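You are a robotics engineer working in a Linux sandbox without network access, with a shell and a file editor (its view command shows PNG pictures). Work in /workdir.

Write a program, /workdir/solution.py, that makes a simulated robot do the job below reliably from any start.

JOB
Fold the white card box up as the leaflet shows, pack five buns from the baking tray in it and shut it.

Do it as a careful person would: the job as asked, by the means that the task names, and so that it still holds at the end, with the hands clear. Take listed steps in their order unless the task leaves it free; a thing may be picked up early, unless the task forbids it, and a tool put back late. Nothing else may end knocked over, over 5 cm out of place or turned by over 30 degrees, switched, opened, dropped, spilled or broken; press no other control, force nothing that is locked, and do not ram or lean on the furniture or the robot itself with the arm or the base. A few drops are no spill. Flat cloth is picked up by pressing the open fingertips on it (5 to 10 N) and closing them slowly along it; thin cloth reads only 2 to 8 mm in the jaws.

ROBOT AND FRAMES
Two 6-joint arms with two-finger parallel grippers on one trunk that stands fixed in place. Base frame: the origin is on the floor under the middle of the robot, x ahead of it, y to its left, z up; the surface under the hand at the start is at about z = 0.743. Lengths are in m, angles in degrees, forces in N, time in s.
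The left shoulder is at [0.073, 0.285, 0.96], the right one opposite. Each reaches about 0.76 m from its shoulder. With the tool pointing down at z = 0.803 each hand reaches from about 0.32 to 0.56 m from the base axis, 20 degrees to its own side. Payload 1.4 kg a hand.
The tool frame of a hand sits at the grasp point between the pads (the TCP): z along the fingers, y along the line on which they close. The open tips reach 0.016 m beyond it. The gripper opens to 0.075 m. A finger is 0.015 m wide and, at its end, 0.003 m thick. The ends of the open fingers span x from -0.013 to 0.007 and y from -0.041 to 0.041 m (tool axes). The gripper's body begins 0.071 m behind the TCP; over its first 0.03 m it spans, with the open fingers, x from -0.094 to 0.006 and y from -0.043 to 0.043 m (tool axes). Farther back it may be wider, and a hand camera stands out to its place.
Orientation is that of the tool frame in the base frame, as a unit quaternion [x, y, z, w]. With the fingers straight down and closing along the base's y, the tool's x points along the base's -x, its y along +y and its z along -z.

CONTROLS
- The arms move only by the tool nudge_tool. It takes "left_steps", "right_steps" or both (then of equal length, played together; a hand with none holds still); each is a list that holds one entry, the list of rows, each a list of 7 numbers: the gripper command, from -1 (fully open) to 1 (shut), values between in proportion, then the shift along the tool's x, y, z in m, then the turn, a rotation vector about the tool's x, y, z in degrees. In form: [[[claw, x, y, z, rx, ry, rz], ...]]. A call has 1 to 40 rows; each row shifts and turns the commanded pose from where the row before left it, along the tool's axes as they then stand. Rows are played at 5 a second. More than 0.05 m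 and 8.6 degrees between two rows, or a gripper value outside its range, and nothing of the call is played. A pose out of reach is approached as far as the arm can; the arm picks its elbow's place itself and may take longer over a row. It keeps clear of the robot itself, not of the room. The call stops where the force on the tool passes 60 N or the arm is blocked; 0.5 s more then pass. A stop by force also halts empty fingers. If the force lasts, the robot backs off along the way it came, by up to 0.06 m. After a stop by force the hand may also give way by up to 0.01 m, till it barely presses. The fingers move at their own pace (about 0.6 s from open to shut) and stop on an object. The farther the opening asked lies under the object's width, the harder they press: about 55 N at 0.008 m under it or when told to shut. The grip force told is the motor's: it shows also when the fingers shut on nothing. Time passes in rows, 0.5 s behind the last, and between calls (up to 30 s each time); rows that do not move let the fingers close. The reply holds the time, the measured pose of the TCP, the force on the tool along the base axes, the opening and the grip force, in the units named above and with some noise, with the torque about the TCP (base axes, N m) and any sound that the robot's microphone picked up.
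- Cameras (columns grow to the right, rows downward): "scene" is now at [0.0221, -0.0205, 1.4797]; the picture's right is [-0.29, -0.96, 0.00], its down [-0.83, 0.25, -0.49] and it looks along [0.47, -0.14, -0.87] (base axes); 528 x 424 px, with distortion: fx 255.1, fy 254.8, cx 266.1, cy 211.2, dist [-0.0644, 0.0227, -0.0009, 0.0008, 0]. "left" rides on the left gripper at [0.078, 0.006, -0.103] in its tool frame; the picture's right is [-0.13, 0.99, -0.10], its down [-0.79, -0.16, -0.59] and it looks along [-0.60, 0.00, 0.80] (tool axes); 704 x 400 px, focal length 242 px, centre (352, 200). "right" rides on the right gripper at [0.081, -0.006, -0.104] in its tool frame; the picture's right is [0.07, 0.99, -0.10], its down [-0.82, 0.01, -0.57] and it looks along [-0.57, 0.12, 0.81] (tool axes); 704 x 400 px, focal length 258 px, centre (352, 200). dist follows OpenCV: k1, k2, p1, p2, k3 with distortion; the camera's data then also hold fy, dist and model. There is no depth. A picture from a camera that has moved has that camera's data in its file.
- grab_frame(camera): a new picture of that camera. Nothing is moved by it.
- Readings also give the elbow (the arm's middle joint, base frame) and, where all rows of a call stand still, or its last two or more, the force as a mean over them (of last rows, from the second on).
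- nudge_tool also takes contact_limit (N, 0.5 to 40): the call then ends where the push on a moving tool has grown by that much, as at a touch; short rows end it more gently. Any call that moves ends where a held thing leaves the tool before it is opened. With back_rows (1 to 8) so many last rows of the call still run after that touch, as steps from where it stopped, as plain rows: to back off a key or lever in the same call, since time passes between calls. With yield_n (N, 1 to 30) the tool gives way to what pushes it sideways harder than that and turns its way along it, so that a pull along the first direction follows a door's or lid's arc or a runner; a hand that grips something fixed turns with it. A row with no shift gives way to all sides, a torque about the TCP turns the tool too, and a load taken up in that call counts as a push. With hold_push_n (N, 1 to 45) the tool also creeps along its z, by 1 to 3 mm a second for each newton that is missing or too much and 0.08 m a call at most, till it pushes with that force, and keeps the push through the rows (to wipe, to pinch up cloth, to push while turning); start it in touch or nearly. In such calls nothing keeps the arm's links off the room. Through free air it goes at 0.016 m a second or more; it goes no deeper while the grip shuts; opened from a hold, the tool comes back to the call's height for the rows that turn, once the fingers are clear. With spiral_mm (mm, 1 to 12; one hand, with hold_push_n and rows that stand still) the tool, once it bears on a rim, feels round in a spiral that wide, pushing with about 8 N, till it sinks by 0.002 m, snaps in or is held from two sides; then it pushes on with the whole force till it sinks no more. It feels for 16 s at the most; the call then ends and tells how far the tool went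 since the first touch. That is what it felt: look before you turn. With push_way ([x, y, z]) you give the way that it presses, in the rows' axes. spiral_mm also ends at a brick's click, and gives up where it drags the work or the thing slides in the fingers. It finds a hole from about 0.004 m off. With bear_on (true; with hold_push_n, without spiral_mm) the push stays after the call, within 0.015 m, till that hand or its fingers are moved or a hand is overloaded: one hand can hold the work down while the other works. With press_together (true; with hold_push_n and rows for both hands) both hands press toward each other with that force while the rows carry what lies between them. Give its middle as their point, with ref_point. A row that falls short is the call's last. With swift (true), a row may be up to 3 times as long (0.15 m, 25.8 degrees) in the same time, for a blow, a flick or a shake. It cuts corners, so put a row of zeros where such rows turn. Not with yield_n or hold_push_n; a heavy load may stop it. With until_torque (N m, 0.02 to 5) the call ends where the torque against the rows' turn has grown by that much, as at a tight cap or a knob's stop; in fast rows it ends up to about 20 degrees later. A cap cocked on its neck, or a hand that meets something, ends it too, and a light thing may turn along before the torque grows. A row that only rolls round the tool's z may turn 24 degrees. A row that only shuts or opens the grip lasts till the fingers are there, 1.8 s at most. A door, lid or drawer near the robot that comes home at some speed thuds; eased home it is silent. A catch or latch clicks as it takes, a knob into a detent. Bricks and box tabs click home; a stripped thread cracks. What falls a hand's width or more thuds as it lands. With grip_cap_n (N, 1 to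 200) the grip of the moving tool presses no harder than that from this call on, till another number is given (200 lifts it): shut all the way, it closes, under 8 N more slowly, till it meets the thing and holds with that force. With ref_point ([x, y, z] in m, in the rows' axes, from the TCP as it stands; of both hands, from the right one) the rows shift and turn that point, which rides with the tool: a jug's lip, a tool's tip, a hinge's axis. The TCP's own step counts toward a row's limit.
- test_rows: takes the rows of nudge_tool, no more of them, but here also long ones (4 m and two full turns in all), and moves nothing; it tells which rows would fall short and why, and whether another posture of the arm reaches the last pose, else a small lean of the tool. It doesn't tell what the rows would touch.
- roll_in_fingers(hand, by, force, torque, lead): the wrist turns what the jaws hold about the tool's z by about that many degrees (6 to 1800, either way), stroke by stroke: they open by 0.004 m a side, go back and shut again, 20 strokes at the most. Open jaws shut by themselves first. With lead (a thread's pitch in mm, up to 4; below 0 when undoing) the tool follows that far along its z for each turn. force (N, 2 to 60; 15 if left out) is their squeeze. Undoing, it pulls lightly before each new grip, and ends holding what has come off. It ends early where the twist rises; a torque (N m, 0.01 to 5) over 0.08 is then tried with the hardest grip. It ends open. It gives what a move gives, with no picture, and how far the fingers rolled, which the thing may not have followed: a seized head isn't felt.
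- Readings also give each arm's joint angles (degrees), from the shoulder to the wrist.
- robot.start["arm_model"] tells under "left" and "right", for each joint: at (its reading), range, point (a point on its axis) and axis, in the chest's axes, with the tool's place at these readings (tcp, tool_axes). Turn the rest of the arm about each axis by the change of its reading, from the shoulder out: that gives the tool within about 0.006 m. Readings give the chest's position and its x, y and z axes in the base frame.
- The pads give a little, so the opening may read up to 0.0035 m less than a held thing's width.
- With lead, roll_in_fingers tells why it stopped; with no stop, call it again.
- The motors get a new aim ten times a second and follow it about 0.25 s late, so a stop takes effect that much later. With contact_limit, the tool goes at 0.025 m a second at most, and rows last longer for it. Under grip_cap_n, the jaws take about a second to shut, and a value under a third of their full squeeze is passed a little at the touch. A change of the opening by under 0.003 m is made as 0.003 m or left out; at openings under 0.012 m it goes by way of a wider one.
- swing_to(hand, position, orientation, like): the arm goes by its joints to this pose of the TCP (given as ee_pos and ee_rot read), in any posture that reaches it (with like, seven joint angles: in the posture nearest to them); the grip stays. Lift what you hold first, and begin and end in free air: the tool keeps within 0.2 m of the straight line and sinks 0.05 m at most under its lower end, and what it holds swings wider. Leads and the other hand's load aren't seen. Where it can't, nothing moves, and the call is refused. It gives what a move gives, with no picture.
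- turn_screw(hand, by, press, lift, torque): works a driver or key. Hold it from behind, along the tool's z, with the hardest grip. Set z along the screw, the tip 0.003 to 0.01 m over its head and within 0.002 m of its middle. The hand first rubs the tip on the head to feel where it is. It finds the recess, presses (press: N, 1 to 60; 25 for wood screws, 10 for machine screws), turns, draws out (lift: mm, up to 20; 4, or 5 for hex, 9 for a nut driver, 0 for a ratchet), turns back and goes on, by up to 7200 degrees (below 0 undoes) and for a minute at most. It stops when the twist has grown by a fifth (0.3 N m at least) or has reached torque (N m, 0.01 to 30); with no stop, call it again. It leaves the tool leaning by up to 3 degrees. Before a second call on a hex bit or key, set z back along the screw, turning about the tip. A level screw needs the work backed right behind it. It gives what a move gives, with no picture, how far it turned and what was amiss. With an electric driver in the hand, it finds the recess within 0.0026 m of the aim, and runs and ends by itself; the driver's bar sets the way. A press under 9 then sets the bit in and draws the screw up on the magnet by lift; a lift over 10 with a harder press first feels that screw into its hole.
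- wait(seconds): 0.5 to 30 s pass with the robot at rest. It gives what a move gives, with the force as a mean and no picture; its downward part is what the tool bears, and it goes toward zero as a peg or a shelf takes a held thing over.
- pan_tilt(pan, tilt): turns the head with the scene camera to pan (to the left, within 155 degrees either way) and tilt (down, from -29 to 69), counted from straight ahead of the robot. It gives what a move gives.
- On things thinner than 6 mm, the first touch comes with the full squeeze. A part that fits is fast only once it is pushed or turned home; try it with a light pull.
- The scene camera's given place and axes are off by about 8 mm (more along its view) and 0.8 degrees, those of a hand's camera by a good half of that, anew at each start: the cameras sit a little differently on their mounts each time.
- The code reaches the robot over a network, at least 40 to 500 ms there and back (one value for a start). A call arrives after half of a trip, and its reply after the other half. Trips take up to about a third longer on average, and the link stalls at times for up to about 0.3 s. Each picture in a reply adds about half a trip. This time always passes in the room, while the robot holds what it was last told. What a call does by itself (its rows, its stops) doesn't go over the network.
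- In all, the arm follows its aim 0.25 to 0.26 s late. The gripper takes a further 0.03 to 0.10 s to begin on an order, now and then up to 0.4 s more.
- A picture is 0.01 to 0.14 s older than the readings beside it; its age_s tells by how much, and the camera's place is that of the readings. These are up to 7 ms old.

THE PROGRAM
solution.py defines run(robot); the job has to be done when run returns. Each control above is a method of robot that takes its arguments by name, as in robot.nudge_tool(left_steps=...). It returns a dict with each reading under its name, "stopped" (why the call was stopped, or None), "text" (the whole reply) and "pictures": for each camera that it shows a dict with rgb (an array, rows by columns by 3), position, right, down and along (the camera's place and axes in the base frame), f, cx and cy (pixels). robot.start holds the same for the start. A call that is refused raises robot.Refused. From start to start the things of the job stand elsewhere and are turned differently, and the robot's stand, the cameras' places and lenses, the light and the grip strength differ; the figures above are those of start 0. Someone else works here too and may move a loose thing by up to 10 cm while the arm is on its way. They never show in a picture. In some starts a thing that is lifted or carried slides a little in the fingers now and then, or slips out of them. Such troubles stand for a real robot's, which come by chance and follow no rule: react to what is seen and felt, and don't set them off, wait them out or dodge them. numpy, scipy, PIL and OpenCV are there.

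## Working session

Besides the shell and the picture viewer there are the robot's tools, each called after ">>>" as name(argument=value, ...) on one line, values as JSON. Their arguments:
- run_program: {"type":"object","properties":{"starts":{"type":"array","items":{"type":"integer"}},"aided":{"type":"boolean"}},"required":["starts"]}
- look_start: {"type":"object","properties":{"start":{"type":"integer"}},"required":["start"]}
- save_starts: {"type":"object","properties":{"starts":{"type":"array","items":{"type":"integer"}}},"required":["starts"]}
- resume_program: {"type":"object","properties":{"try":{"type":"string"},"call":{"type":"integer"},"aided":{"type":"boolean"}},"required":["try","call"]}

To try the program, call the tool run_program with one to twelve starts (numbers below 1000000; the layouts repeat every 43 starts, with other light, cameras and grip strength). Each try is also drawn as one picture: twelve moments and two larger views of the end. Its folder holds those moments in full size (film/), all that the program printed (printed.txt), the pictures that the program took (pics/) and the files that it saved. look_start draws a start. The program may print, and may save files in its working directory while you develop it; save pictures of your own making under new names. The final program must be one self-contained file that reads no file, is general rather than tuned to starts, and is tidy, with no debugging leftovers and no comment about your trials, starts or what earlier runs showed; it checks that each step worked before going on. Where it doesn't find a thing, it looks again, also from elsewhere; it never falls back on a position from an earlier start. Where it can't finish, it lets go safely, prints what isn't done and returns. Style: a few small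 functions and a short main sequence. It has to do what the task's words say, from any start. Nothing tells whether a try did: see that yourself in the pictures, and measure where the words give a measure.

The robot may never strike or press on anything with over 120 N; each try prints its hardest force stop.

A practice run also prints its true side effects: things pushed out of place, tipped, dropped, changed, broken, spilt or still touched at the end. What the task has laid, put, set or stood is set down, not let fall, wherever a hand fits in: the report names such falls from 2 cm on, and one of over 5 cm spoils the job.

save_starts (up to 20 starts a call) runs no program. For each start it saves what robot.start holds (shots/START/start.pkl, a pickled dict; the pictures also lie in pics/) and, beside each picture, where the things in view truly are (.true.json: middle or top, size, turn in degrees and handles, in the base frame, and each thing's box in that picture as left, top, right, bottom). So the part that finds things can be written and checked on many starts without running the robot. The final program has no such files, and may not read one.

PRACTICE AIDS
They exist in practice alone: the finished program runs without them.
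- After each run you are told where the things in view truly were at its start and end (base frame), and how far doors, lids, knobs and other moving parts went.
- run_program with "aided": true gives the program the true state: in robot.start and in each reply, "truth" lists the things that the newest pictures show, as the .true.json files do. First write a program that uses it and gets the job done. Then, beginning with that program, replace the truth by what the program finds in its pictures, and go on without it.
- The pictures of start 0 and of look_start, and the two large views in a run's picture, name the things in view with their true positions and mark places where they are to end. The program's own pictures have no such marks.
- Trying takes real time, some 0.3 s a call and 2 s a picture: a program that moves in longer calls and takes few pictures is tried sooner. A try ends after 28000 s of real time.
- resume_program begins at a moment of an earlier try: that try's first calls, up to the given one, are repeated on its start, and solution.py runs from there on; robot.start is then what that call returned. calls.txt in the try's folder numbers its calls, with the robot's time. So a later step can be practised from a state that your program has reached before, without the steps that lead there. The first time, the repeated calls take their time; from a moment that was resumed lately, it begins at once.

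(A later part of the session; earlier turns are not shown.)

```bash
cd /workdir && cat see.py
```

```text
# ---------------------------------------------------------------- seeing

FINGER = [(x, y, z) for z, xs, ys in ((-3, (-9, 8), (35, 43)), (35, (-9, 36), (35, 56)), (90, (-14, 80), (35, 76))) for x in xs for y in ys]
GRIPPER = [FINGER, np.multiply(FINGER, [1, -1, 1]), [(x, y, z) for x in (-14, 95) for y in (-76, 76) for z in (80, 125)]]
TABLE = 742
PLAY = (0.15, 0.2, 0.25, 0.4, 0.5, 0.3)  # degrees by which the joints' offsets change from pose to pose
SLACK = np.array([0.5, 0.4, 0.6, 3, 3, 3])  # and how large they may be
SLOTS = [[(x, -92.4), (x + 35.5, -92.4), (x + 35.5, -88.3), (x, -88.3)] for x in (-68.5, 33)]


def unit(vectors):
    return vectors / (norm(vectors, axis=-1, keepdims=True) + 1e-9)


def pick(image, pixels):
    return cv2.remap(image, np.float32(pixels), None, cv2.INTER_LINEAR)


def marks_on(name):
    """Points on a panel's edges as rows of x, y, the edge's direction, and whether it is a crease."""
    hinges = [(x, y, -sin(heading), cos(heading)) for parent, (x, y, heading), _ in PANELS.values() if parent == name]
    rows = []
    for loop in [PANELS[name][2]] + ([slot[::-1] for slot in SLOTS] if name == "base" else []):
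        for a, b in zip(np.array(loop, float), np.roll(loop, -1, axis=0)):
            way = (b - a) / norm(b - a)
            for point in a + np.arange(3, norm(b - a) - 2, 4)[:, None] * way:
                if all(abs((point[0] - x) * dx + (point[1] - y) * dy) > 0.01 for x, y, dx, dy in hinges):
                    rows.append([*point, *way, name != "base" and point[1] == 0])
    return np.array(rows)


MARKS = {name: marks_on(name) for name in PANELS}


def edges_of(box, eye, names=PANELS):
    """The marks on the faces that look at the eye: places, directions (card on the left), and crease flags."""
    parts = []
    for name in names:
        frame, marks = box.panel(name), MARKS[name]
        face = np.sign(frame[:3, Z] @ (eye - frame[:3, 3]))
        parts.append(np.c_[frame[:3, 3] + marks[:, :2] @ frame[:3, :2].T + 1.5 * face * frame[:3, Z],
                           face * marks[:, 2:4] @ frame[:3, :2].T, marks[:, 4] * (1 if abs(box.angles[name]) < 12 and name not in ("wall top", "inner wall") else 2)])
    parts = np.concatenate(parts)
    return parts[:, :3], parts[:, 3:6], parts[:, 6]


def first_hit(box, eye, points):
    """How far behind (+) or before (-) each point its line of sight first meets the box, in mm."""
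    nearest = np.full(len(points), np.inf)
    for name, (_, _, outline) in PANELS.items():
        to_panel = inv(box.panel(name))
        start, rays = carry(to_panel, eye), (points - eye) @ to_panel[:3, :3].T
        part = (1.5 * np.sign(start[Z]) - start[Z]) / (rays[:, Z] + 1e-9)
        hull = cv2.convexHull(np.float32(outline))[:, 0]
        normals = (np.roll(hull, -1, axis=0) - hull) @ [[0, -1], [1, 0]]
        within = ((start + part[:, None] * rays)[:, :2] @ normals.T < (hull * normals).sum(1)).all(1) & (part > 0)
        nearest[within] = np.minimum(nearest, part)[within]
    return (nearest - 1) * norm(points - eye, axis=1)


class View:
    def __init__(self, picture, arm=None):
        self.arm, self.rgb, self.play = arm, np.asarray(picture["rgb"]), np.zeros(6)
        self.soft = cv2.GaussianBlur(np.float32(self.rgb), (0, 0), 0.9) + 15
        self.hazy = cv2.GaussianBlur(self.soft.mean(2), (0, 0), 1.4)
        self.lens = np.array([[picture["f"], 0, picture["cx"] - 0.5], [0, picture.get("fy", picture["f"]), picture["cy"] - 0.5], [0, 0, 1]])
        self.dist = np.array(picture.get("dist", [0] * 5), float)
        self.mount = shift(*np.multiply(1000, picture["position"]))
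        self.mount[:3, :3] = Rotation.from_matrix(np.transpose([picture[axis] for axis in ("right", "down", "along")])).as_matrix()
        self.clear = np.ones(self.rgb.shape[:2], np.float32)
        if arm:
            self.mount, self.q = arm.bracket @ inv(arm.reading()) @ arm.drift @ self.mount, arm.joints(arm.reading())
            for part in GRIPPER:
                cv2.fillConvexPoly(self.clear, cv2.convexHull(np.int32(self.pixels(part, self.mount))), 0)

    def camera(self):
        return self.arm.forward(self.q + self.arm.usual + self.play) @ self.mount if self.arm else self.mount

    def pixels(self, points, camera=None):
        seen = carry(inv(self.camera() if camera is None else camera), points)
        x, y = np.clip(seen[:, :2] / np.maximum(seen[:, 2:], 1), -4, 4).T
        (k1, k2, p1, p2, k3), r2 = self.dist, x * x + y * y
        gain = 1 + r2 * (k1 + r2 * (k2 + r2 * k3)) + 2 * p1 * y + 2 * p2 * x
        return np.c_[x * gain + p2 * r2, y * gain + p1 * r2, np.ones(len(x))] @ self.lens[:2].T

    def on_level(self, pixels, z):
        camera = self.camera()
        flat = cv2.undistortPoints(np.float64(pixels).reshape(-1, 1, 2), self.lens, self.dist)[:, 0]
        rays = np.c_[flat, np.ones(len(flat))] @ camera[:3, :3].T
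        return camera[:3, 3] + rays * (z - camera[Z, 3]) / rays[:, 2:]

    def marks(self, box, names=PANELS, camera=None):
        """Each mark's pixel, outward direction, kind (0 edge on card, 1 crease, 2 none, 3 outline), and whether it is in sight."""
        camera = self.camera() if camera is None else camera
        eye = camera[:3, 3]
        points, ways, kinds = edges_of(box, eye, names)
        pixels = self.pixels(points, camera)
        across = unit((self.pixels(points + ways, camera) - pixels) @ [[0, 1], [-1, 0]])
        kinds[(kinds == 0) & np.isinf(first_hit(box, eye, points + 6 * unit(np.cross(ways, eye - points))))] = 3
        return pixels, across, np.int32(kinds), (first_hit(box, eye, points) > -4) & (kinds != 2) & (pick(self.clear, pixels[None])[0] > 0.99)

    def cardness(self, box):
        """How near each pixel comes to the colour that the box has in this picture."""
        spots = np.concatenate([carry(box.panel(name), np.pad(0.6 * marks[:, :2] + 0.4 * marks[:, :2].mean(0), ((0, 0), (0, 1)))) for name, marks in MARKS.items()])
        spots = self.pixels(spots)[None]
        colours = np.r_[pick(self.soft, spots)[pick(self.clear, spots) > 0.99], [[200, 200, 200]]]
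        shade = np.log(self.soft / np.float32(np.median(colours[colours.min(1) >= np.median(colours.min(1))], axis=0)))
        dimming = shade.mean(2)
        return np.exp(-16 * ((shade - dimming[..., None]) ** 2).sum(2)) * np.clip(5 * (dimming + 1.1), 0, 1)

    def profiles(self, box, steps, names=PANELS):
        """Across each mark in sight, how much the picture looks like that edge at each step (pixels)."""
        pixels, across, kinds, in_sight = self.marks(box, names)
        sample = lambda image, off: pick(image, pixels[:, None] + across[:, None] * (steps + off)[:, None])
        grooved, outermost = kinds[:, None] == 1, kinds[:, None] == 3
        strength = np.where(grooved, sample(self.hazy, 5) + sample(self.hazy, -5) - 2 * sample(self.hazy, 0), norm(sample(self.soft, 1) - sample(self.soft, -1), axis=-1))
        peaks = (strength > np.roll(strength, 1, axis=1)) & (strength >= np.roll(strength, -1, axis=1)) & (abs(steps) < steps[-1])
        peaks &= in_sight[:, None] & (sample(self.clear, -4) * sample(self.clear, 4) > 0.99)
        likely = np.where(grooved, sample(self.card, 0), sample(self.card, -3) * (1 - 0.7 * outermost * sample(self.card, 3)))
        return pixels, across, in_sight, peaks * likely * strength / (sample(self.hazy, 0) + 1)


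def slopes_of(view, box, place, state, names):
    """How each mark's pixel moves with each number of the state."""
    eye, moves = view.camera()[:3, 3], []
    for nudge in np.eye(len(state) + 1)[:, :-1]:
        place(state + 0.01 * nudge)
        moves.append(view.pixels(edges_of(box, eye, names)[0]))
    return 100 * (np.array(moves[:-1]) - moves[-1])


def fit_roughly(view, box, place, state, names):
    """Search widely for the state that has card inside the box's outline and none outside."""
    dice, spread = np.random.default_rng(0), 2.0
    for blur in (14, 10, 7, 5, 4, 3):
        place(state)
        pixels, across, kinds, in_sight = view.marks(box, names)
        used = np.flatnonzero(in_sight & (kinds == 3))[::2]
        if len(used) < 10:
            break
        tries = spread * dice.normal(size=(3000, len(state))) * dice.random((3000, 1)) ** 0.5
        spots = pixels[used] + np.tensordot(tries, slopes_of(view, box, place, state, names)[:, used], 1)
        card, reach = cv2.GaussianBlur(view.card, (0, 0), blur / 1.5), blur * across[used]
        scores = ((pick(card, spots - reach) - pick(card, spots + reach)) * pick(view.clear, spots + reach)).sum(1) - 0.3 * ((state + tries) ** 2).sum(1)
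        state, spread = state + tries[scores.argmax()], 0.65 * spread
    return state


def fit(views, box, place, state, names):
    """Refine the state till the box's edges lie on those in the views. Returns the share of them that were found."""
    for slack in (0.5, 0.3, 0.15, 0.05, 0, 0):
        rows, errors, count, steps = [], [], 0, np.linspace(-1, 1, 61) * (4 + 30 * slack)
        for view in views:
            place(state)
            _, across, in_sight, likeness = view.profiles(box, steps, names)
            slopes = (slopes_of(view, box, place, state, names) * across).sum(2).T
            likeness = likeness * np.exp(-(steps / (2 * slack * norm(slopes, axis=1, keepdims=True) + 3)) ** 4)
            found = likeness.max(1) > 0.07 + 0.15 * slack
            rows.append(slopes[found])
            errors.append(steps[likeness.argmax(1)][found])
            count += in_sight.sum()
        rows, errors, change = np.concatenate(rows), np.concatenate(errors), 0 * state
        for scale in np.geomspace(1 + 15 * slack, 0.7 + 3 * slack, 8):
            weights = 0.25 / (scale ** 2 + (errors - rows @ change) ** 2)
            change = np.linalg.solve(rows.T * weights @ rows + np.eye(len(state)), rows.T * weights @ errors - state)
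        state = state + change
    place(state)
    return (abs(errors - rows @ change) < 1.5).sum() / max(count, 60)


def true_up_bracket(arm, views):
    """Shift the hand camera so that the open fingertips lie where it sees them, dark in all the views."""
    tips, view, seen = np.array([[-5.2, -39, 0], [-5.2, 39, 0]]), views[0], []
    brightest = np.max([view.rgb for view in views], axis=(0, 3))
    for tip, behind in zip(view.pixels(tips, view.mount), view.pixels(tips + [3, 0, 10], view.mount)):
        ahead = (tip - behind) / norm(tip - behind)
        patch = cv2.resize(cv2.getRectSubPix(brightest, (71, 71), tuple(tip)), None, fx=4, fy=4, interpolation=cv2.INTER_CUBIC)
        dark = np.uint8(patch < np.percentile(patch, [8, 55]).mean())
        blobs = cv2.connectedComponents(cv2.morphologyEx(dark, cv2.MORPH_OPEN, cv2.getStructuringElement(cv2.MORPH_ELLIPSE, (15, 15))))[1]
        finger = (np.argwhere(blobs == 1 + np.bincount(blobs[-1], minlength=2)[1:].argmax())[:, ::-1] + 0.5) / 4 - 35.5 + tip
        reach = finger @ ahead
        end = finger[reach > reach.max() - 2].mean(0)
        seen.append(end + ahead * (reach.max() - end @ ahead))
    move = shift(*least_squares(lambda by: (view.pixels(tips, shift(*by) @ view.mount) - seen).ravel(), np.zeros(3)).x)
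    arm.bracket = move @ arm.bracket
    for view in views:
        view.mount = move @ view.mount


def glance(arm):
    arm.view = View(arm.robot.grab_frame(camera=arm.side)["pictures"][arm.side], arm)
    return arm.view


def views_from(arm, spots):
    """A view from each of the spots for which the arm has room."""
    for spot in spots:
        with suppress(Failed):
            arm.travel(spot, spot[Z, 3]).to().go()
            yield glance(arm)


def match(views, box, moved, rise=0, slack=(0,) * 6, loose=(), names=PANELS):
    """Fit the box's pose, the angles of the loose creases and the arm's joint offsets to the views.
    `moved`, `rise` and `slack` tell how far off the box's place, its height and the offsets may be."""
    arm, pose, angles = views[0].arm, box.pose, dict(box.angles)
    usual, plays = arm.usual if arm else 0, np.concatenate([view.play / PLAY for view in views])
    doubt = np.r_[moved, moved, rise, min(moved / 3, 3), slack, PLAY * len(views), [4] * len(loose)]

    def place(state):
        numbers = state * doubt
        box.pose = pose @ shift(*numbers[:3]) @ turn(Z, numbers[3])
        box.angles.update({name: angles[name] + more for name, more in zip(loose, numbers[10 + len(plays):])})
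        if arm:
            arm.usual = usual + numbers[4:10]
            for view, play in zip(views, numbers[10:10 + len(plays)].reshape(-1, 6)):
                view.play = play

    state = np.r_[np.zeros(10), plays, np.zeros(len(loose))]
    for view in views:
        view.card = view.cardness(box)
    if moved > 3 and len(views) == 1:
        state = fit_roughly(views[0], box, place, state, names)
    return fit(views, box, place, state, names)


def support(view, box, name, angle, expected):
    """How well the picture, and what is expected, bear out that a crease stands at this angle."""
    box.angles[name] = angle
    _, _, in_sight, likeness = view.profiles(box, np.linspace(-2.5, 2.5, 11), carried_by(name))
    cut = np.concatenate([MARKS[part][:, 4] for part in carried_by(name)]) == 0
    return (np.minimum(likeness.max(1), 0.2) - 0.06)[in_sight & cut].sum() - min(1.5, ((angle - expected) / 20) ** 2)


def read_box(view, box, loose=(), moved=6):
    steady = [name for name in PANELS if not any(name in carried_by(other) for other in loose)]
    match([view], box, moved, names=steady)
    for name in loose:
        expected = box.angles[name]
        box.angles[name] = max(range(-36 if "ear" in name else -2, 110, 2), key=lambda angle: support(view, box, name, angle, expected))
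    return match([view], box, 2, loose=loose)


def viewpoints(arm, box, loose):
    """Poses near the hand's own from which it sees the box, and how the loose creases stand; the best first."""
    def worth(pose):
        camera = pose @ arm.view.mount
        pixels, across, kinds, in_sight = arm.view.marks(box, camera=camera)
        ways = edges_of(box, camera[:3, 3])[1][in_sight & (kinds == 3), :2]
        worth = math.log(1 + np.linalg.eigvalsh(ways.T @ ways)[0]) - norm((pose - arm.aim)[:3, 3]) / 250
        for name, more in itertools.product(loose, (-16, 16)):
            box.angles[name] += more
            moves = ((arm.view.pixels(edges_of(box, camera[:3, 3])[0], camera) - pixels) * across).sum(1)
            box.angles[name] -= more
            worth += 0.6 * math.log(4 + (np.minimum(moves ** 2, 144) * np.where(kinds == 3, 1, 0.3))[in_sight].sum())
        return worth

    raised = shift(z=max(0, box.level(95) - arm.aim[Z, 3])) @ arm.aim
    poses = [shift(x, y) @ raised for x in (-120, -60, 0, 60) for y in (-140, -70, 0, 70, 140)]
    return sorted((pose for pose in poses if arm.ease([pose]) > 3 and 240 < pose[X, 3] < max(500, raised[X, 3] + 1)), key=worth, reverse=True)


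def look(arm, box, loose=()):
    """Bring the box's pose and the angles of the loose creases up to date, from as many places as it takes."""
    pose, angles = box.pose, box.angles
    for moved, view in zip((8, 20, 45, 45), views_from(arm, viewpoints(arm, box, loose))):
        box.pose, box.angles = pose, dict(angles)
        share = read_box(view, box, loose, moved)
        if share > 0.5:
            arm.correct(view.play / 2)
            return share
    raise Failed("the box is not to be seen")


def approach(arm, box, pose, level=80, width=OPEN):
    """Go to a pose close to the work, and take out what is left of the errors from there."""
    arm.travel(pose, box.level(level), width).to().go()
    before = box.pose
    share = read_box(glance(arm), box)
    if share > 0.45:
        arm.correct(arm.view.play)
    else:
        box.pose = before
    return share


def from_above(view, z, pitch=4):
    """The picture laid onto a level, and the place of each of its pixels."""
    places = np.stack(np.meshgrid(np.arange(0, 900, pitch), np.arange(-640, 880, pitch), [z], indexing="ij"), -1)[:, :, 0]
    pixels = np.float32(view.pixels(places.reshape(-1, 3))).reshape(*places.shape[:2], 2)
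    return cv2.remap(view.rgb, pixels, None, cv2.INTER_LINEAR), places


def find_blank(view):
    image, places = from_above(view, TABLE)
    white = np.minimum(np.float32(image.min(2)) / (image.max(2) + np.float32(40)), 0.62)
    guesses = []
    for heading in range(-60, 61, 3):
        blank, shape = Box(turn(Z, heading)), np.zeros((201, 201), np.float32)
        for name in PANELS:
            cv2.fillPoly(shape, [np.int32(blank.corners(name)[:, 1::-1] / 4 + 100.5)], 1)
        rim = cv2.dilate(shape, np.ones((9, 9))) - shape
        scores = cv2.filter2D(white, -1, shape / shape.sum() - rim / rim.sum())
        guesses.append((scores.max(), heading, *places[np.unravel_index(scores.argmax(), scores.shape)]))
    _, heading, *place = max(guesses)
    box = Box(shift(*place) @ turn(Z, heading))
    return box, match([view], box, 3, 3)


def calibrate(arm, box, spots):
    """Learn the arm's joint offsets, and the box's pose by that arm, from several views."""
    views = []
    for spot in spots:
        arm.travel(box.pose @ spot, box.level(110)).to().go()
        views.append(glance(arm))
    true_up_bracket(arm, views)
    for count, view in enumerate(views, 1):
        match([view], box, 20 / count, 8 / count, SLACK / count)
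        share = match(views[:count], box, 15, 6, SLACK)
    arm.correct(0)
    return share


class Table:
    """What the head camera tells of the table: how far it reaches and where it is bare."""

    def __init__(self, robot):
        robot.pan_tilt(pan=8, tilt=58)
        self.robot, self.drift = robot, np.eye(4)

    def view(self):
        view = View(self.robot.grab_frame(camera="scene")["pictures"]["scene"])
        view.mount = self.drift @ view.mount
        return view

    def chart(self, view, box):
        """Note how deep each place lies in other things, and how far beyond the edge."""
        image, places = from_above(view, box.level(0))
        self.origin, tint = places[0, 0], np.log(cv2.GaussianBlur(np.float32(image), (0, 0), 1) + 15)
        tint -= tint.mean(2, keepdims=True)
        under = np.zeros(image.shape[:2], np.uint8)
        for name in PANELS:
            cv2.fillPoly(under, [np.int32((box.corners(name) - self.origin)[:, 1::-1] / 4)], 1)
        away = distance_transform_edt(1 - under, 4)
        card, wood = np.median(tint[away == 0], axis=0), np.median(tint[(away > 8) & (away < 40)], axis=0)
        parts, _ = label(binary_opening((norm(tint - wood, axis=2) < 0.6 * norm(card - wood)) | (away < 12), iterations=3))
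        bare = binary_closing(parts == parts[under > 0][0], iterations=7)
        top = cv2.fillConvexPoly(0 * under, cv2.convexHull(np.argwhere(bare)[:, ::-1]), 1)
        self.beyond = np.float32(distance_transform_edt(1 - top, 4))
        self.within = np.float32(np.maximum(0, 20 - distance_transform_edt(~binary_opening(top & ~bare, iterations=5), 4)))

    def station(self, box, x, y, heading):
        """The pose nearest to this one in which the box lies on the table, clear of other things."""
        outlines = {name: carry(inv(box.pose) @ box.panel(name), np.pad(MARKS[name][:, :2], ((0, 0), (0, 1)))) for name in PANELS}
        whole, floor = np.concatenate(list(outlines.values())), np.array([(x, y, 0) for x in (-85, 85) for y in (-95, 280)])

        def pose(off):
            return shift(x + off[0], y + off[1], box.level(0)) @ turn(Z, heading + off[2])

        def cost(off):
            on = lambda chart, points: pick(chart, (carry(inv(self.drift) @ pose(off), points) - self.origin)[None, :, 1::-1] / 4)
            return norm(np.divide(off, (20, 50, 7))) ** 2 + on(self.within, whole).sum() / 60 + on(self.beyond, floor).sum() / 3

        return pose(min(itertools.product(range(-60, 41, 10), range(-120, 81, 10), range(-12, 13, 3)), key=cost))


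def survey(table, arm):
    view = table.view()
    box, share = find_blank(view)
    G["box"] = box
    table.chart(view, box)
    seen = box.pose
    calibrate(arm, box, [shift(0, 70, 110) @ turn(Z, -90), shift(40, 20, 120) @ turn(Y, -20) @ turn(Z, 70), shift(-70, 120, 130) @ turn(Y, 15)])
    move = shift(*(arm.reading() - arm.pose())[:3, 3])
    arm.rebase(move)
    box.pose = move @ box.pose
    table.drift = box.pose @ inv(seen)
    return box


def bring_in(arm, box, spots):
    known = box.pose
    calibrate(arm, box, spots)
    arm.rebase(known @ inv(box.pose))
    box.pose = known
```

```bash
cd /workdir && cat fold.py buns.py
```

```text
# ---------------------------------------------------------------- folding

def park(arm):
    side = np.sign(arm.foot[Y, 3])
    arm.travel(shift(250, 500 * side, 960) @ turn(Z, 40 * side), TABLE + 100).to().go()
    arm.correct(0)


def leans(*angles, rolls=(0, 180)):
    """Turns of the hand about its closing line, either way round, that keep the camera high."""
    ways = [turn(Y, angle) @ turn(Z, roll) for angle in angles for roll in rolls]
    return [way for way in ways if way[Z, X] < sin(26)]


def stance(spot, tilt, width):
    """The hand with one tip planted on a spot, tilted about that tip."""
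    return spot @ turn(X, tilt) @ shift(0, width / 2)


# The stages of a stroke on a new crease and on a broken one: tilt, press (N), grip (N).
BITE = [(-2.5, 45, 22), (7, 45, 22), (16, 42, 22), (24, 30, 13), (32, 22, 9)]
BEND = [(0, 25, 8), (14, 25, 8), (24, 25, 8), (32, 22, 8)]


def lever(arm, box, name, along, way, goal):
    """One stroke: plant a tip inside the crease, catch the panel's edge with the other finger and tilt."""
    start = box.angles[name]
    overhang = max(carry(inv(box.crease(name)), box.corners(part))[:, Y].max() for part in carried_by(name) if "ear" not in part)
    inside = min(67 - overhang, 32 if name == "inner wall" else depth(name) - 3)
    shut = 40 if start < 30 else max(2 + inside * sin(goal) / sin(goal - 32), inside * cos(32) + depth(name) * cos(goal - 32))
    stages = BITE if start < 8 else BEND

    def hand(tilt, width):
        return stance(box.crease(name) @ shift(along, -inside, 1.5), tilt, width) @ way

    def move(tilt, press, width, claw, rows=1):
        return arm.to(hand(tilt, width), claw, (0, 0, -press), (0, -way[Y, Y] * width / 2, 0), rows=rows)

    tilt, press, grip = stages[0]
    approach(arm, box, shift(z=25) @ hand(tilt, OPEN))
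    arm.to(shift(z=8) @ hand(tilt, OPEN)).to(hand(tilt, OPEN), step=4)
    move(tilt, press, OPEN, OPEN).go(grip)
    for tilt, press, grip in stages:
        move(tilt, press, min(67, arm.opening()), 52 if grip > 10 else shut, rows=3).go(grip)
    move(tilt, press, arm.opening(), shut, rows=3).go(grip)
    width = arm.opening()
    move(tilt, press, width, shut, rows=14)
    for part in (0.25, 0.5, 0.75, 1):
        opened = width + (OPEN - width) * min(1, 1.5 * part)
        move(tilt * (1 - 0.8 * part), press, opened, opened)
    arm.to().to(shift(z=15) @ arm.aim).to().go(grip)


def crease(arm, box, name, along, goal, enough):
    """Lever a panel up to `goal` degrees, stroke by stroke, till it springs back no further than `enough`."""
    spot = box.crease(name) @ shift(along, -25, 1.5)
    way = arm.handiest([stance(spot, -3, OPEN), stance(spot, 0, OPEN) @ shift(z=80), stance(spot, 32, OPEN), stance(spot, 32, 20)], leans(0, 10, -10, 20, -20)) @ turn(Y, -5) @ shift(-15)
    for _ in range(8):
        lever(arm, box, name, along, way, goal)
        box.angles[name] = 0.57 * min(goal, 45 + 2.5 * box.angles[name])
        look(arm, box, carried_by(name) if "side" in name and box.angles[name] > 65 else [name])
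        if box.angles[name] > enough:
            return
    raise Failed(f"the {name} would not fold")


def slide(arm, box, goal):
    """Take the box by a raised side and slide it to the goal."""
    holds = [inv(box.pose) @ box.panel(name) @ shift(along, 32) @ turn(X, -90) @ turn(X, (90 - box.angles[name]) / 2) @ way
             for way in leans(0, 15, -15) for along in (0, 45, -45) for name in ("left side", "right side") if box.angles[name] > 55]
    hold = arm.handiest([box.pose, goal, shift(z=50) @ box.pose, shift(z=50) @ goal], holds)
    arm.travel(box.pose @ hold, box.level(80), 30).to(width=0, rows=4).go(30)
    start, way = box.pose, twist(inv(box.pose) @ goal)
    for part in np.linspace(0, 1, 5):
        arm.to(start @ untwist(way * part) @ shift(z=1) @ hold, step=15)
    arm.to().to(width=30, rows=3).to(arm.aim @ shift(z=45)).to(width=OPEN, rows=2).go(30)
    box.pose = goal
    look(arm, box)


def pin(arm, box, spots, press=15):
    """Hold the box down with both tips, at the first of these spots that comes easily."""
    spot = box.pose @ arm.handiest([box.pose, shift(z=70) @ box.pose], spots)
    arm.travel(shift(z=14) @ spot, box.level(70), 0).to(spot, step=4).to(push=(0, 0, -press)).go(30)


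def fold_ear(arm, box, name, peak=145, enough=68):
    """Take an ear by its faces and roll it in about its crease, well past square."""
    side, up = PANELS[name][0], np.sign(PANELS[name][2][1][0])

    def hold(angle, stand=85):
        posed = Box(box.pose)
        posed.angles.update({side: stand, name: angle})
        spot = carry(posed.panel(name), [33 * up, 36, 0])
        posed.angles[side] = 85
        return shift(*spot - posed.panel(name)[:3, 3]) @ posed.panel(name) @ turn(Y, 90 * up)

    def farthest(way):
        return next((angle - 5 for angle in range(int(start), peak, 5) if arm.ease([hold(angle) @ way]) < 2), peak)

    for _ in range(4):
        start, stand = box.angles[name], box.angles[side]
        way = max(turn(Z, 90), turn(Z, -90), key=farthest)
        end = farthest(way)
        arm.travel(hold(start, stand) @ way, box.level(75), 34).to(width=0, rows=5).go(40)
        for angle in [*np.linspace(start, end, 20), *[end] * 18, *np.linspace(end, 0.6 * end, 8)]:
            arm.to(hold(angle) @ way)
        arm.to(hold(angle, stand + 3) @ way).to(width=25, rows=3).to(shift(z=40) @ arm.aim).go(40)
        box.angles[name] = angle
        look(arm, box, [name])
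        if box.angles[name] > enough:
            return
    raise Failed(f"the {name} would not fold")


def roll_front(arm, box):
    """Raise the front wall with the outer finger, and turn the inner wall down over the ears with the other."""
    def hand(y, z, tilt, width, lean=22):
        return stance(box.pose @ shift(55, y - 96.5, z), tilt, width) @ turn(Y, -lean) @ turn(Z, 180)

    sweep = [(-57 * cos(a) + 20 * cos(max(a, 55)) - 2, 57 * sin(a) - 20 * sin(max(a, 55)), 35, OPEN) for a in np.linspace(box.angles["front wall"], 86, 6)]
    sweep += [(-5, 37, 35, OPEN), (-5, 38, 35, 60), (-5, 38, 35, 46), (-5, 38, 26, 39), (-5, 42, 8, 34)]
    note("ease", arm.ease([hand(*p) for p in sweep]))
    approach(arm, box, hand(*sweep[0]) @ shift(0, 10, 55), 110)
    arm.to(hand(*sweep[0]) @ shift(0, 8)).go()
    for step in sweep:
        arm.to(hand(*step), step[3], arm.needed_push(20), rows=3).go(40)
    for z, width, press in (42, 32, 6), (40, 32, 12), (35, 32, 18), (30, 32, 24), (25, 32, 28), (20, 28, 24):
        arm.to(hand(-5, z, 0, width), width, (0, 2, -press), rows=4).go(40)
        glance(arm)
    for width, press in (22, 20), (15, 30), (10, 35), (10, 45), (0, 45), (0, 45):
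        arm.to(hand(-2, 10, 0, max(width, 10), 27), width, (0, 0, -press), (94, 0, 87), rows=4).go(30)
        glance(arm)


def lid_at(box, angle):
    """The lid's frame when the back wall and the lid are folded by `angle` together."""
    return box.crease("back wall") @ turn(X, min(angle, 90)) @ shift(0, depth("back wall")) @ turn(X, max(0, angle - 90))


def raise_back(arm, box, peak=94):
    """Lift the lid by its flap, so that the back wall's crease gives."""
    def hold(angle):
        return lid_at(box, angle) @ shift(0, depth("lid")) @ turn(X, box.angles["lid flap"] - angle / 10) @ shift(0, 20) @ turn(X, -90)

    way = arm.handiest([shift(z=40) @ hold(0) @ shift(z=35), hold(0), hold(peak)], [turn(Y, -lean) for lean in (15, 25, 35)])
    note("way", twist(way), [arm.ease([hold(a) @ way]) for a in (0, 50, peak)])
    arm.travel(hold(0) @ shift(z=35) @ way, box.level(80), 26).to(hold(0) @ way, step=10).to(width=0, rows=5).go(30)
    for angle in [*np.linspace(0, peak, 9)[1:], peak, peak, *np.linspace(peak, 52, 4)]:
        arm.to(hold(angle) @ way, push=arm.needed_push(6), rows=3).go(30)
    arm.to().to(width=26, rows=3).to(hold(angle) @ shift(z=40) @ way).to(width=OPEN, rows=2).go(30)
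    box.angles["back wall"] = angle


def behind_lid(box, angle):
    """The open hand with one tip on the lid's back; the other comes to lie behind the back wall."""
    spot = carry(inv(box.pose) @ lid_at(box, angle), [0, np.interp(angle, (25, 70, 85, 95, 110, 140), (175, 162, 162, 95, 95, 68)), np.interp(angle, (25, 70), (-17, -2))])
    return stance(box.pose @ shift(*spot), np.interp(angle, (25, 85, 135, 162, 180), (-20, -42, -42, -30, -20)), OPEN + 6) @ turn(Y, -25)


def swing_lid(arm, box, start, end, most=8):
    for angle in np.linspace(start, end, 2 + int(abs(end - start) / 7))[1:]:
        arm.to(behind_lid(box, angle), OPEN, arm.needed_push(most), (0, -OPEN / 2, 0), rows=2).go()


def shut(arm, helper, box):
    """Push the lid over against the helper's tips, which then tuck the flap in."""
    def front(y, z):
        return box.pose @ shift(0, y, z) @ turn(X, 45) @ turn(Y, -10)

    def on_flap(angle, flap):
        _, y, z = carry(inv(box.pose) @ lid_at(box, angle) @ shift(0, depth("lid")) @ turn(X, flap), [0, 27, -2])
        return front(y + np.interp(flap, (45, 80), (-2, 5)), max(z, 54))

    if not G.get("skip"):
        helper.travel(front(-110, 38), box.level(90), 0).to(front(-100, 38)).go(30)
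        arm.travel(behind_lid(box, 22) @ shift(0, 25), box.level(200)).go(30)
    swing_lid(arm, box, 162 if G.pop("skip", 0) else 22, 156)
    helper.to(front(-130, 50)).to(front(-130, 120)).to(on_flap(156, 30)).go(30)
    for angle, flap in [*np.linspace((156, 35), (156, 102), 13), *np.linspace((156, 102), (174, 102), 10), *np.linspace((174, 95), (174, 65), 5)]:
        helper.to(on_flap(angle, flap), push=helper.needed_push(9)).go(30)
        arm.to(behind_lid(box, angle), OPEN, arm.needed_push(9), (0, OPEN / 2, 0)).go()
    helper.to(front(-125, 90)).go(30)
    swing_lid(arm, box, 174, 184, 20)
    swing_lid(arm, box, 184, 184, 20)


# ---------------------------------------------------------------- the buns

def pinkness(image):
    red, green, blue = np.log(np.float32(image) + 20).transpose(2, 0, 1)
    return red + 0.7 * blue - 1.7 * green


def find_buns(view, z):
    """The middles of round patches of a bun's size that are pinker than what is around them; the clearest first."""
    image, places = from_above(view, z, 2)
    pink = cv2.GaussianBlur(pinkness(image), (0, 0), 1)

    def ring(radius):
        return np.sort([np.roll(pink, (round(radius / 2 * cos(a)), round(radius / 2 * sin(a))), (0, 1)) for a in range(0, 360, 18)], axis=0)

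    inside, around = ring(17), ring(33)
    scores = cv2.GaussianBlur(inside[2] - around[13], (0, 0), 2)
    peaks = np.argwhere((scores == cv2.dilate(scores, np.ones((29, 29)))) & (scores > 0.06) & (inside[10] > 0.15))
    return [np.r_[places[i, j], scores[i, j], inside[10, i, j]] for i, j in sorted(peaks, key=lambda peak: -scores[tuple(peak)])]
```

```bash
cd /workdir && for f in dev.py mk.py e13.py e17.py e18.py e25.py brief.sh show.py ov.py lay.py t16.py; do echo "#### $f"; cat $f; done
```

```text
#### dev.py


import pickle, base64, traceback
np.set_printoptions(precision=1, suppress=True, linewidth=170)
RESUME = None
G = {}
SHORT = {"left side": "Ls", "right side": "Rs", "left front ear": "LF", "right front ear": "RF", "left back ear": "LB", "right back ear": "RB", "front wall": "fw", "wall top": "wt", "inner wall": "iw", "back wall": "bw", "lid": "lid", "left lid wing": "Lw", "right lid wing": "Rw", "lid flap": "fl"}
LONG = {v: k for k, v in SHORT.items()}
TRUE = {}


def note(*a):
    with open("notes.txt", "a") as f:
        print(*a, file=f)


def take_truth(r):
    for t in r.get("truth", []):
        if t["name"].startswith("white card box"):
            TRUE[t["name"][15:]] = t
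    TRUE["now"] = {t["name"][15:] for t in r.get("truth", [])}


def true_box():
    c = np.array(TRUE[""]["centre"]) * 1000
    a = TRUE[""]["yaw"]
    piv = {"front wall": -90, "back wall": 90, "left side": 180, "right side": 0}
    ds = [np.angle(complex(*(np.array(TRUE[k]["pivot"]) * 1000 - c)[:2]) * np.exp(-1j * np.radians(a + v))) for k, v in piv.items() if k in TRUE["now"]]
    box = Box(shift(*c) @ turn(Z, a + np.degrees(np.mean(ds + [0]))))
    for k in SHORT:
        if k in TRUE:
            box.angles[k] = TRUE[k]["now"]
    return box


def truth_text():
    if "" not in TRUE:
        return ""
    t = TRUE[""]
    out = f"box {' '.join(str(round(v * 1000)) for v in t['centre'])} {t['yaw']:.0f}" + (f" tilt {t['tilt']}" if t["tilt"] else "")
    return out + "".join(f" {s}{'' if k in TRUE['now'] else '?'}{TRUE[k]['now']:.0f}" for k, s in SHORT.items() if k in TRUE and abs(TRUE[k]["now"]) > 1.5)


class Spy:
    def __init__(self, robot):
        self.real, self.start, self.Refused, self.log = robot, dict(robot.start), robot.Refused, []
        self.n0, self.told = 0, []
        if RESUME:
            self.start = dict(RESUME["start"], **robot.start)
            TRUE.update(RESUME["true"])
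            self.n0 = RESUME["n"]
        self.last = self.start
        take_truth(robot.start)

    def state(self):
        out = {k: {n: v for n, v in o.__dict__.items() if n not in ("robot", "queue", "reply", "view", "other")} for k, o in G.items()}
        return pickle.dumps(dict(out, n=self.n0 + len(self.log), true=TRUE, start={k: v for k, v in dict(self.start, **self.last).items() if k not in ("pictures", "truth")}))

    def __getattr__(self, name):
        def call(**kw):
            r = getattr(self.real, name)(**kw)
            if name == "test_rows":
                if "every row is in reach" not in r["text"]:
                    note("   TEST", r["text"][:260].replace("\n", " "))
                self.log.append(dict(self.last, call=name, pictures={}))
                self.log[-1]["state"] = self.state()
                return r
            take_truth(r) if "truth" in r else 0
            self.log.append(dict(r, call=name))
            words = [self.n0 + len(self.log), name[:4]]
            if "left_ee_pos" in r:
                self.last = r
            else:
                self.log[-1] = dict(self.last, **self.log[-1])
            for side in ("left", "right"):
                if side + "_steps" in kw and name == "nudge_tool" and side in G:
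                    a = G[side]
                    a.reply = r
                    B = G["box"].pose
                    p, g = inv(B) @ a.pose(), inv(B) @ a.aim
                    words[1:] = [f"{r['t']:.0f}s", side[0], np.round(p[:3, 3]).astype(int), "err", np.round(np.r_[(p - g)[:3, 3], twist(p @ inv(g))[3:]]).astype(int), f"w {a.opening():.1f}/{a.width:.0f}"]
            extra = [l for l in r.get("text", "").split("\n") if not l.startswith(("t:", "left_", "right_", "chest", "head", "left joints", "right joints"))]
            if name != "grab_frame":
                now = truth_text().split()
                note(*words, "|", *now[1:5] * (now[:5] != self.told[:5]), *[w for w in now[5:] if w not in self.told and "?" not in w], *extra)
                self.told = [w.replace("?", "") for w in now]
            self.log[-1]["state"] = self.state()
            return r
        return call

    def mark(self, text=""):
        if self.log:
            self.log[-1]["state"] = self.state()
        print(self.n0 + len(self.log), text, truth_text())
        note("##", text)


def run(robot):
    spy = Spy(robot)
    G["left"], G["right"] = Arm(spy, "left"), Arm(spy, "right")
    G["box"] = Box(np.eye(4))
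    G["left"].other, G["right"].other = G["right"], G["left"]
    if RESUME:
        for k in G:
            G[k].__dict__.update({n: np.c_[0 * v[:, 0], v[:, 1], 0 * v[:, 0], v[:, 0]] if n == "load" and v.shape == (3, 2) else v for n, v in RESUME[k].items() if n != "load" or v.ndim == 2})
        for k in ("left", "right"):
            glance(G[k])
    try:
        main(spy, G["left"], G["right"])
    except Exception:
        print(traceback.format_exc()[-900:])
    finally:
        pickle.dump(spy.log, open("log.pkl", "wb"))


def watched(f):
    def g(arm, box, *a, **k):
        r = f(arm, box, *a, **k)
        if "" in TRUE:
            t = true_box()
            e = twist(inv(t.pose) @ box.pose)
            note("   ", f.__name__, f"{r:.2f}", "pose err", e[[0, 1, 2, 5]], *[f"{SHORT[n]} {box.angles[n]:.0f}/{t.angles[n]:.0f}" for n in SHORT if abs(box.angles[n] - t.angles[n]) > 2.5], "off", arm.offsets - (arm.usual if f.__name__ != "calibrate" else 0))
        else:
            note("   ", f.__name__, f"{r:.2f}", twist(box.pose)[[0, 1, 2, 5]], *[f"{SHORT[n]}{box.angles[n]:.0f}" for n in SHORT if abs(box.angles[n]) > 2.5])
        arm.robot.log[-1]["state"] = arm.robot.state()
        return r
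    return g


look, calibrate, approach = watched(look), watched(calibrate), watched(approach)
#### mk.py
import sys,pickle,base64
files=[a for a in sys.argv[1:] if a.endswith('.py')];rest=[a for a in sys.argv[1:] if not a.endswith('.py')]
src=''.join(open(f).read() for f in ['core.py','see.py']+files[:-1]+['dev.py',files[-1]])
if 'true_calibrate' in open(files[-1]).read(): src+='\nOLD={}\nexec(%r,OLD)\n'%(open('lib0.py').read()+open('vis1.py').read())
if rest:
    log=pickle.load(open(f'runs/{rest[0]}/log.pkl','rb'))
    st=[l['state'] for l in log if pickle.loads(l['state'])['n']==int(rest[1])][0]
    src+='\nRESUME=pickle.loads(base64.b64decode(%r))\n'%base64.b64encode(st)
open('solution.py','w').write(src)
compile(src,'s','exec')
#### e13.py


def main(robot, L, R):
    park(L), park(R)
    box = survey(robot, L)
    crease(L, box, "left side", 30, 142, 66)
    slide(L, box, shift(410, 230, box.level(0)))
    crease(L, box, "right side", -30, 142, 66)
    robot.mark("sides")
    L.travel(box.pose @ shift(0, 150, 130) @ turn(Z, -90), 0).go()
    bring_in(R, box, [shift(0, -170, 80) @ turn(Z, 80) @ turn(Y, -15), shift(-110, -120, 130) @ turn(X, 15) @ turn(Z, 20)])
    robot.mark("right in")
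    for x, names in ((60, ("left front ear", "left back ear")), (-60, ("right back ear", "right front ear"))):
        pin(R, box, [shift(x, -180, 1.5) @ turn(Z, 75) @ turn(Y, -22) @ shift(5)])
        for name in names:
            look(L, box)
            fold_ear(L, box, name)
            L.to(width=OPEN, rows=3).go()
            look(L, box, [name])
            robot.mark(name)
#### e17.py


def main(robot, L, R):
    box = G["box"]
    crease(L, box, "right side", -30, 160, 81)
    robot.mark("Rs")
    crease(L, box, "left side", 30, 160, 81)
    robot.mark("sides")
    L.travel(box.pose @ shift(0, 150, 130) @ turn(Z, -90), 0).go()
    bring_in(R, box, [shift(0, -170, 70) @ turn(Z, 80) @ turn(Y, -15), shift(-60, -130, 120) @ turn(X, 15) @ turn(Z, 20), shift(30, -160, 120) @ turn(X, 20) @ turn(Z, 140)])
    for x, names in ((65, ("left front ear", "left back ear")), (-65, ("right back ear", "right front ear"))):
        pin(R, box, [shift(x, -183, 1.5) @ turn(Y, -3 if x > 0 else -12) @ turn(X, 23)])
        look(L, box)
        for name in names:
            fold_ear(L, box, name)
    R.to().to(shift(z=60) @ R.aim)
    park(R)
    robot.mark("ears")
    crease(L, box, "inner wall", 0, 165, 78)
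    robot.mark("inner")
    crease(L, box, "front wall", 0, 90, 24)
    robot.mark("front")
    slide(L, box, shift(400, 200, box.level(0)) @ turn(Z, -8))
    pin(L, box, [shift(0, 10, 1.5) @ turn(X, -28) @ way for way in leans(0, 10, -10)], 30)
    robot.mark("pinned")
    roll_front(R, box)
    robot.mark("rolled")
    R.to(width=25, rows=3).to(shift(z=60) @ R.aim).go()
    glance(R)
    robot.mark("off")
#### e18.py


def main(robot, L, R):
    box = G["box"]
    slide(L, box, shift(400, 200, box.level(0)) @ turn(Z, -25))
    pin(L, box, [shift(0, 10, 1.5) @ turn(X, -28) @ way for way in leans(0, 10, -10)], 30)
    robot.mark("pinned")
    roll_front(R, box)
    robot.mark("rolled")
    R.to().to(width=25, rows=3).to(shift(z=60) @ R.aim).go()
    glance(R)
    robot.mark("off")
#### e25.py


def main(robot, L, R):
    box = G["box"]
    G["skip"] = box
    shut(L, R, box)
    robot.grab_frame(camera="scene")
    robot.mark("shut")
    for _ in range(4):
        L.to(shift(z=15) @ L.aim, step=5).go()
    robot.wait(seconds=30)
    robot.wait(seconds=30)
    robot.grab_frame(camera="scene")
    robot.mark("off")
#### brief.sh
python3 show.py $1 ${2:-0} ${3:-9999} | sed 's/^[0-9]* [0-9]*s [lr] .*\] w [0-9.]*\/[0-9]* | *F.*//; s/.*\] w/w/; s/F \[.*\]//; s/|//; s/pose err.*\] \(.*\)off.*/\1/; s/pose err.*//; s/approach/ap/' | grep -v '^ *$' | cut -c1-90 | tr '\n' ';' | sed 's/  */ /g; s/##/\n##/g'; echo
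#### show.py
import sys,pickle,numpy as np
r=sys.argv[1];a,b=int(sys.argv[2]),int(sys.argv[3])
log=pickle.load(open(f'runs/{r}/log.pkl','rb'))
N={pickle.loads(l['state'])['n']:l for l in log}
on=False
for line in open(f'runs/{r}/notes.txt'):
    w=line.split()
    if w and w[0].isdigit():
        n=int(w[0]);on=a<=n<=b
        if on:
            s={'l':'left','r':'right'}.get(w[2]) if len(w)>2 else None
            print(line.rstrip()[:230],*(['F',np.round(N[n][s+'_force']).astype(int),N[n][s+'_grasp_force']] if s else []))
    elif on: print(line.rstrip()[:200])
#### ov.py
exec(open('off.py').read())
ims=[]
for a in sys.argv[1:]:
    if '_' in a: F={f[0]['n']:f for f in frames(a)};continue
    st,cam,arm,p=F[int(a)];box=restore(st,arm)
    v=View(p,arm)
    if not arm and box.pose[2,3]==0: box=find_blank(v)[0]
    ims.append(draw(v,box,1) if arm else draw(v,box,2)[250:650,150:854])
tile(ims)
#### lay.py
import json,glob,numpy as np,cv2
exec(open('core.py').read())
def layout(s):
    T={}
    for f in glob.glob(f'shots/{s}/pics/*.true.json'):
        for t in json.load(open(f))["things"]:
            T[(t['name'],tuple(t.get('centre',[0])))]=t
    return [t for k,t in T.items() if k[0]=='bun'],[t for k,t in T.items() if k[0]=='baking tray'],[t for k,t in T.items() if k[0]=='white card box']
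if __name__=='__main__':
  for s in range(43):
    bs,tr,bx=layout(s)
    B=np.array([b['centre'] for b in bs])*1000
    D=np.linalg.norm(B[:,None]-B[None],axis=2)+np.eye(len(B))*999
    r=np.linalg.norm(B[:,:2]-[60,-300],axis=1)
    f=lambda t:f"{t[0]['centre'][0]*1000:.0f},{t[0]['centre'][1]*1000:.0f},{t[0]['yaw']:.0f}" if t else '-'
    print(s,len(B),'b',f(bx),'t',f(tr),'g',round(D.min()),'r',round(r.min()),round(r.max()),*[round(1000*v) for v in bs[0]['size']],end=' | ' if s%2==0 else '\n')
#### t16.py
exec(open('off.py').read())
ims=[]
for s in map(int,sys.argv[1:]):
    S=pickle.load(open(f'shots/{s}/start.pkl','rb'))
    v=View(S['pictures']['scene'])
    from lay import layout
    b=layout(s)[2][0];box=Box(shift(*np.multiply(1000,b['centre']))@turn(Z,b['yaw']))
    match([v],box,15)
    T=Table(types.SimpleNamespace(pan_tilt=lambda **k:0));T.chart(v,box)
    im,pl=from_above(v,box.level(0));im=np.ascontiguousarray(im[...,::-1])
    im[T.within>19]=im[T.within>19]//2+np.uint8([127,0,0]);im[T.beyond>0]//=2
    out=[]
    for st,ang,col in (((410,230,0),{"left side":80},(0,255,0)),((400,200,-25),{"right side":80,"inner wall":80,"front wall":25},(0,255,255)),((430,150,0),{"front wall":90,"wall top":90,"right lid wing":90,"lid flap":50},(0,0,255)),((375,115,-18),{"left lid wing":90},(255,255,0))):
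        box.angles.update(ang)
        if st[2]:box.angles.update({k:85 for k in PANELS if 'ear' in k})
        box.pose=T.station(box,*st);out.append(np.round(twist(box.pose)[[0,1,5]]-st).astype(int))
        for n in ('base','lid','inner wall','right lid wing'): cv2.polylines(im,[np.int32((box.corners(n)-T.origin)[:,1::-1]/4)],True,col)
    print(s,*out)
    im=np.ascontiguousarray(im[25:200,30:350][::-1,::-1]);cv2.putText(im,str(s),(2,14),0,.5,(0,255,255),2);ims.append(im)
tile(ims,4)
```

```bash
cd /workdir && cat off.py crop.py; for f in e19.py e20.py e21.py e22.py e23.py e24.py; do echo "#### $f"; cat $f; done; ls runs | tail -5; ls runs/072_start7; cat runs/072_start7/calls.txt | tail -3
```

```text
import pickle,sys,time,types
exec(open('core.py').read()+open('see.py').read()+open('dev.py').read())
def frames(run):
    log=pickle.load(open(f'runs/{run}/log.pkl','rb'))
    for l in log:
        if l['call']=='grab_frame':
            st=pickle.loads(l['state'])
            TRUE.clear();TRUE.update(st['true'])
            cam=list(l['pictures'])[0]
            arm=None
            if cam!='scene':
                arm=Arm(types.SimpleNamespace(start=st['start']),cam)
                arm.state=st[cam]
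            yield st,cam,arm,l['pictures'][cam]
def draw(view,box,scale=2):
    im=cv2.resize(view.rgb[...,::-1],None,fx=scale,fy=scale,interpolation=cv2.INTER_CUBIC)
    view.card=view.cardness(box)
    px,ac,sight,like=view.profiles(box,np.linspace(-2,2,9))
    for p,a,s,l in zip(px,ac,sight,like.max(1)):
        if s: cv2.circle(im,tuple(np.int32(np.round(((p+.5)*scale-.5)*16))),20,(0,200,0) if l>.08 else (0,0,255),-1,cv2.LINE_AA,4)
    return im
def restore(st,arm):
    box=Box(np.eye(4));box.__dict__.update(st['box']);box.angles=dict(box.angles)
    if arm: arm.__dict__.update(arm.state)
    return box
def tile(ims,cols=2):
    h,w=max(i.shape[0] for i in ims),max(i.shape[1] for i in ims)
    ims=[np.pad(i,((0,h-i.shape[0]),(0,w-i.shape[1]),(0,0))) for i in ims];ims+=[ims[0]*0]*(-len(ims)%cols)
    cv2.imwrite('v/a.png',np.vstack([np.hstack(ims[i:i+cols]) for i in range(0,len(ims),cols)]))
import sys,pickle,numpy as np,cv2
r=sys.argv[1];ns=[int(a) for a in sys.argv[3:]];x0,y0,x1,y1,s,cols=map(int,sys.argv[2].split(','))
log=pickle.load(open(f'runs/{r}/log.pkl','rb'))
N={pickle.loads(l['state'])['n']:l for l in log}
ims=[]
for n in ns:
    p=list(N[n]['pictures'].values())[0]
    im=cv2.resize(np.asarray(p['rgb'])[y0:y1,x0:x1,::-1],None,fx=s,fy=s,interpolation=cv2.INTER_CUBIC)
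    cv2.putText(im,str(n),(4,16),0,.5,(0,0,255));ims.append(im)
ims+=[ims[0]*0]*(-len(ims)%cols)
cv2.imwrite('v/a.png',np.vstack([np.hstack(ims[i:i+cols]) for i in range(0,len(ims),cols)]))
#### e19.py


def main(robot, L, R):
    box = G["box"]
    arm = R
    way = turn(Y, -20)
    def hand(y, z, tilt, width):
        return stance(box.pose @ shift(0, y - 96.5, z), tilt, width) @ way
    for y, z, w, f, g in [(-1, 5, 0, 5, 40), (-1, 5, 0, 0, 200), (-1, 5, 0, 0, 200), (-1, 5, 16, 0, 200), (-1, 25, 16, -15, 200), (-1, 25, 16, -20, 200), (-1, 25, 0, 0, 200), (-1, 15, 0, 25, 30), (-1, 10, 0, 45, 30), (-1, 10, 0, 45, 20), (-1, 5, 0, 5, 200)]:
        arm.to(hand(y, z, 0, max(w, 10)), w, (0, 1, -f), rows=6).go(g)
        glance(arm)
    robot.mark("rolled")
    R.to().to(width=25, rows=3).go()
    glance(R)
    robot.mark("off")
#### e20.py


def main(robot, L, R):
    box = G["box"]
    robot.mark("slid")
    crease(L, box, "left lid wing", 100, 165, 84)
    robot.mark("Lw")
    slide(L, box, shift(380, 150, box.level(0)) @ turn(Z, -15))
    robot.mark("slid")
#### e21.py


def main(robot, L, R):
    park(L), park(R)
    for name, way in (("yaw90", turn(Z, 90)), ("yaw-90", turn(Z, -90)), ("yaw0", turn(Z, 0)), ("yaw90 pitch", turn(Y, 14) @ turn(Z, 90))):
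        for z in (640, 700, 760, 830):
            out = []
            for y in (0, 120, 240, 330, 420, 520):
                poses = [shift(400, 300, 850), shift(400, y, z) @ way] + [shift(x, y, z) @ way for x in range(390, 100, -10)]
                rows, sent = [], L.sent
                for p in poses:
                    w = twist(inv(sent @ TOOL) @ p @ TOOL)
                    rows.append(np.r_[-1, w[:3] / 1000, w[3:]].tolist())
                    sent = p
                t = robot.real.test_rows(left_steps=[rows])["text"]
                m = re.search(r"\(row (\d+): ([^;]*)", t)
                out.append(f"{poses[int(m[1]) - 1][0, 3]:.0f}{'B' if 'body' in m[2] else 'j' + m[2][6] if 'joint' in m[2] else '?'}" if m else "-")
            print(name, z, *out)
#### e22.py


def main(robot, L, R):
    box = G["box"]
    L.travel(box.pose @ shift(-87, 246, 100) @ turn(Z, -90), 0).go()
    pin(R, box, [shift(0, 10, 1.5) @ turn(X, 30) @ way for way in leans(0, -10, -20)], 18)
    look(L, box)
    raise_back(L, box)
    robot.mark("raised")
    R.to().travel(box.pose @ shift(0, -112, 8) @ turn(X, 30) @ turn(Z, 90), box.level(90)).go()
    robot.grab_frame(camera="scene")
    robot.mark("blocked")
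    box.angles["back wall"] = true_box().angles["back wall"]
    shut(L, box)
    robot.grab_frame(camera="scene")
    robot.mark("shut")
    L.to().to(shift(z=60) @ L.aim, step=5).go()
    robot.wait(seconds=3)
    robot.grab_frame(camera="scene")
    robot.mark("off")
#### e23.py


def main(robot, L, R):
    box = G["box"]
    box.angles["back wall"] = 22
    R.sent = R.reading()
    shut(L, R, box)
    robot.grab_frame(camera="scene")
    robot.mark("shut")
    for _ in range(4):
        L.to(shift(z=10) @ L.aim, step=5).go()
    robot.wait(seconds=3)
    robot.grab_frame(camera="scene")
    robot.mark("off")
#### e24.py


def main(robot, L, R):
    box = G["box"]
    def front(y, z):
        return box.pose @ shift(0, y, z) @ turn(X, 45) @ turn(Y, -10)
    swing_lid(L, box, 155, 166)
    R.to(front(-112, 40)).to(front(-112, 68)).to(front(-84, 68), step=6).go(30)
    swing_lid(L, box, 166, 172)
    R.to(front(-112, 68), step=6).to(front(-125, 90)).go(30)
    swing_lid(L, box, 172, 182)
    swing_lid(L, box, 182, 184)
    robot.grab_frame(camera="scene")
    robot.mark("shut")
    for _ in range(5):
        L.to(shift(z=12) @ L.aim, step=5).go()
    robot.wait(seconds=10)
    robot.grab_frame(camera="scene")
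    robot.mark("off")
068_start7
069_start7
070_start7
071_start7
072_start7
calls.txt
film
film.png
log.pkl
notes.txt
pics
printed.txt
solution.py
864 1052.6 s wait
865 1083.2 s wait
866 1083.3 s grab_frame
```

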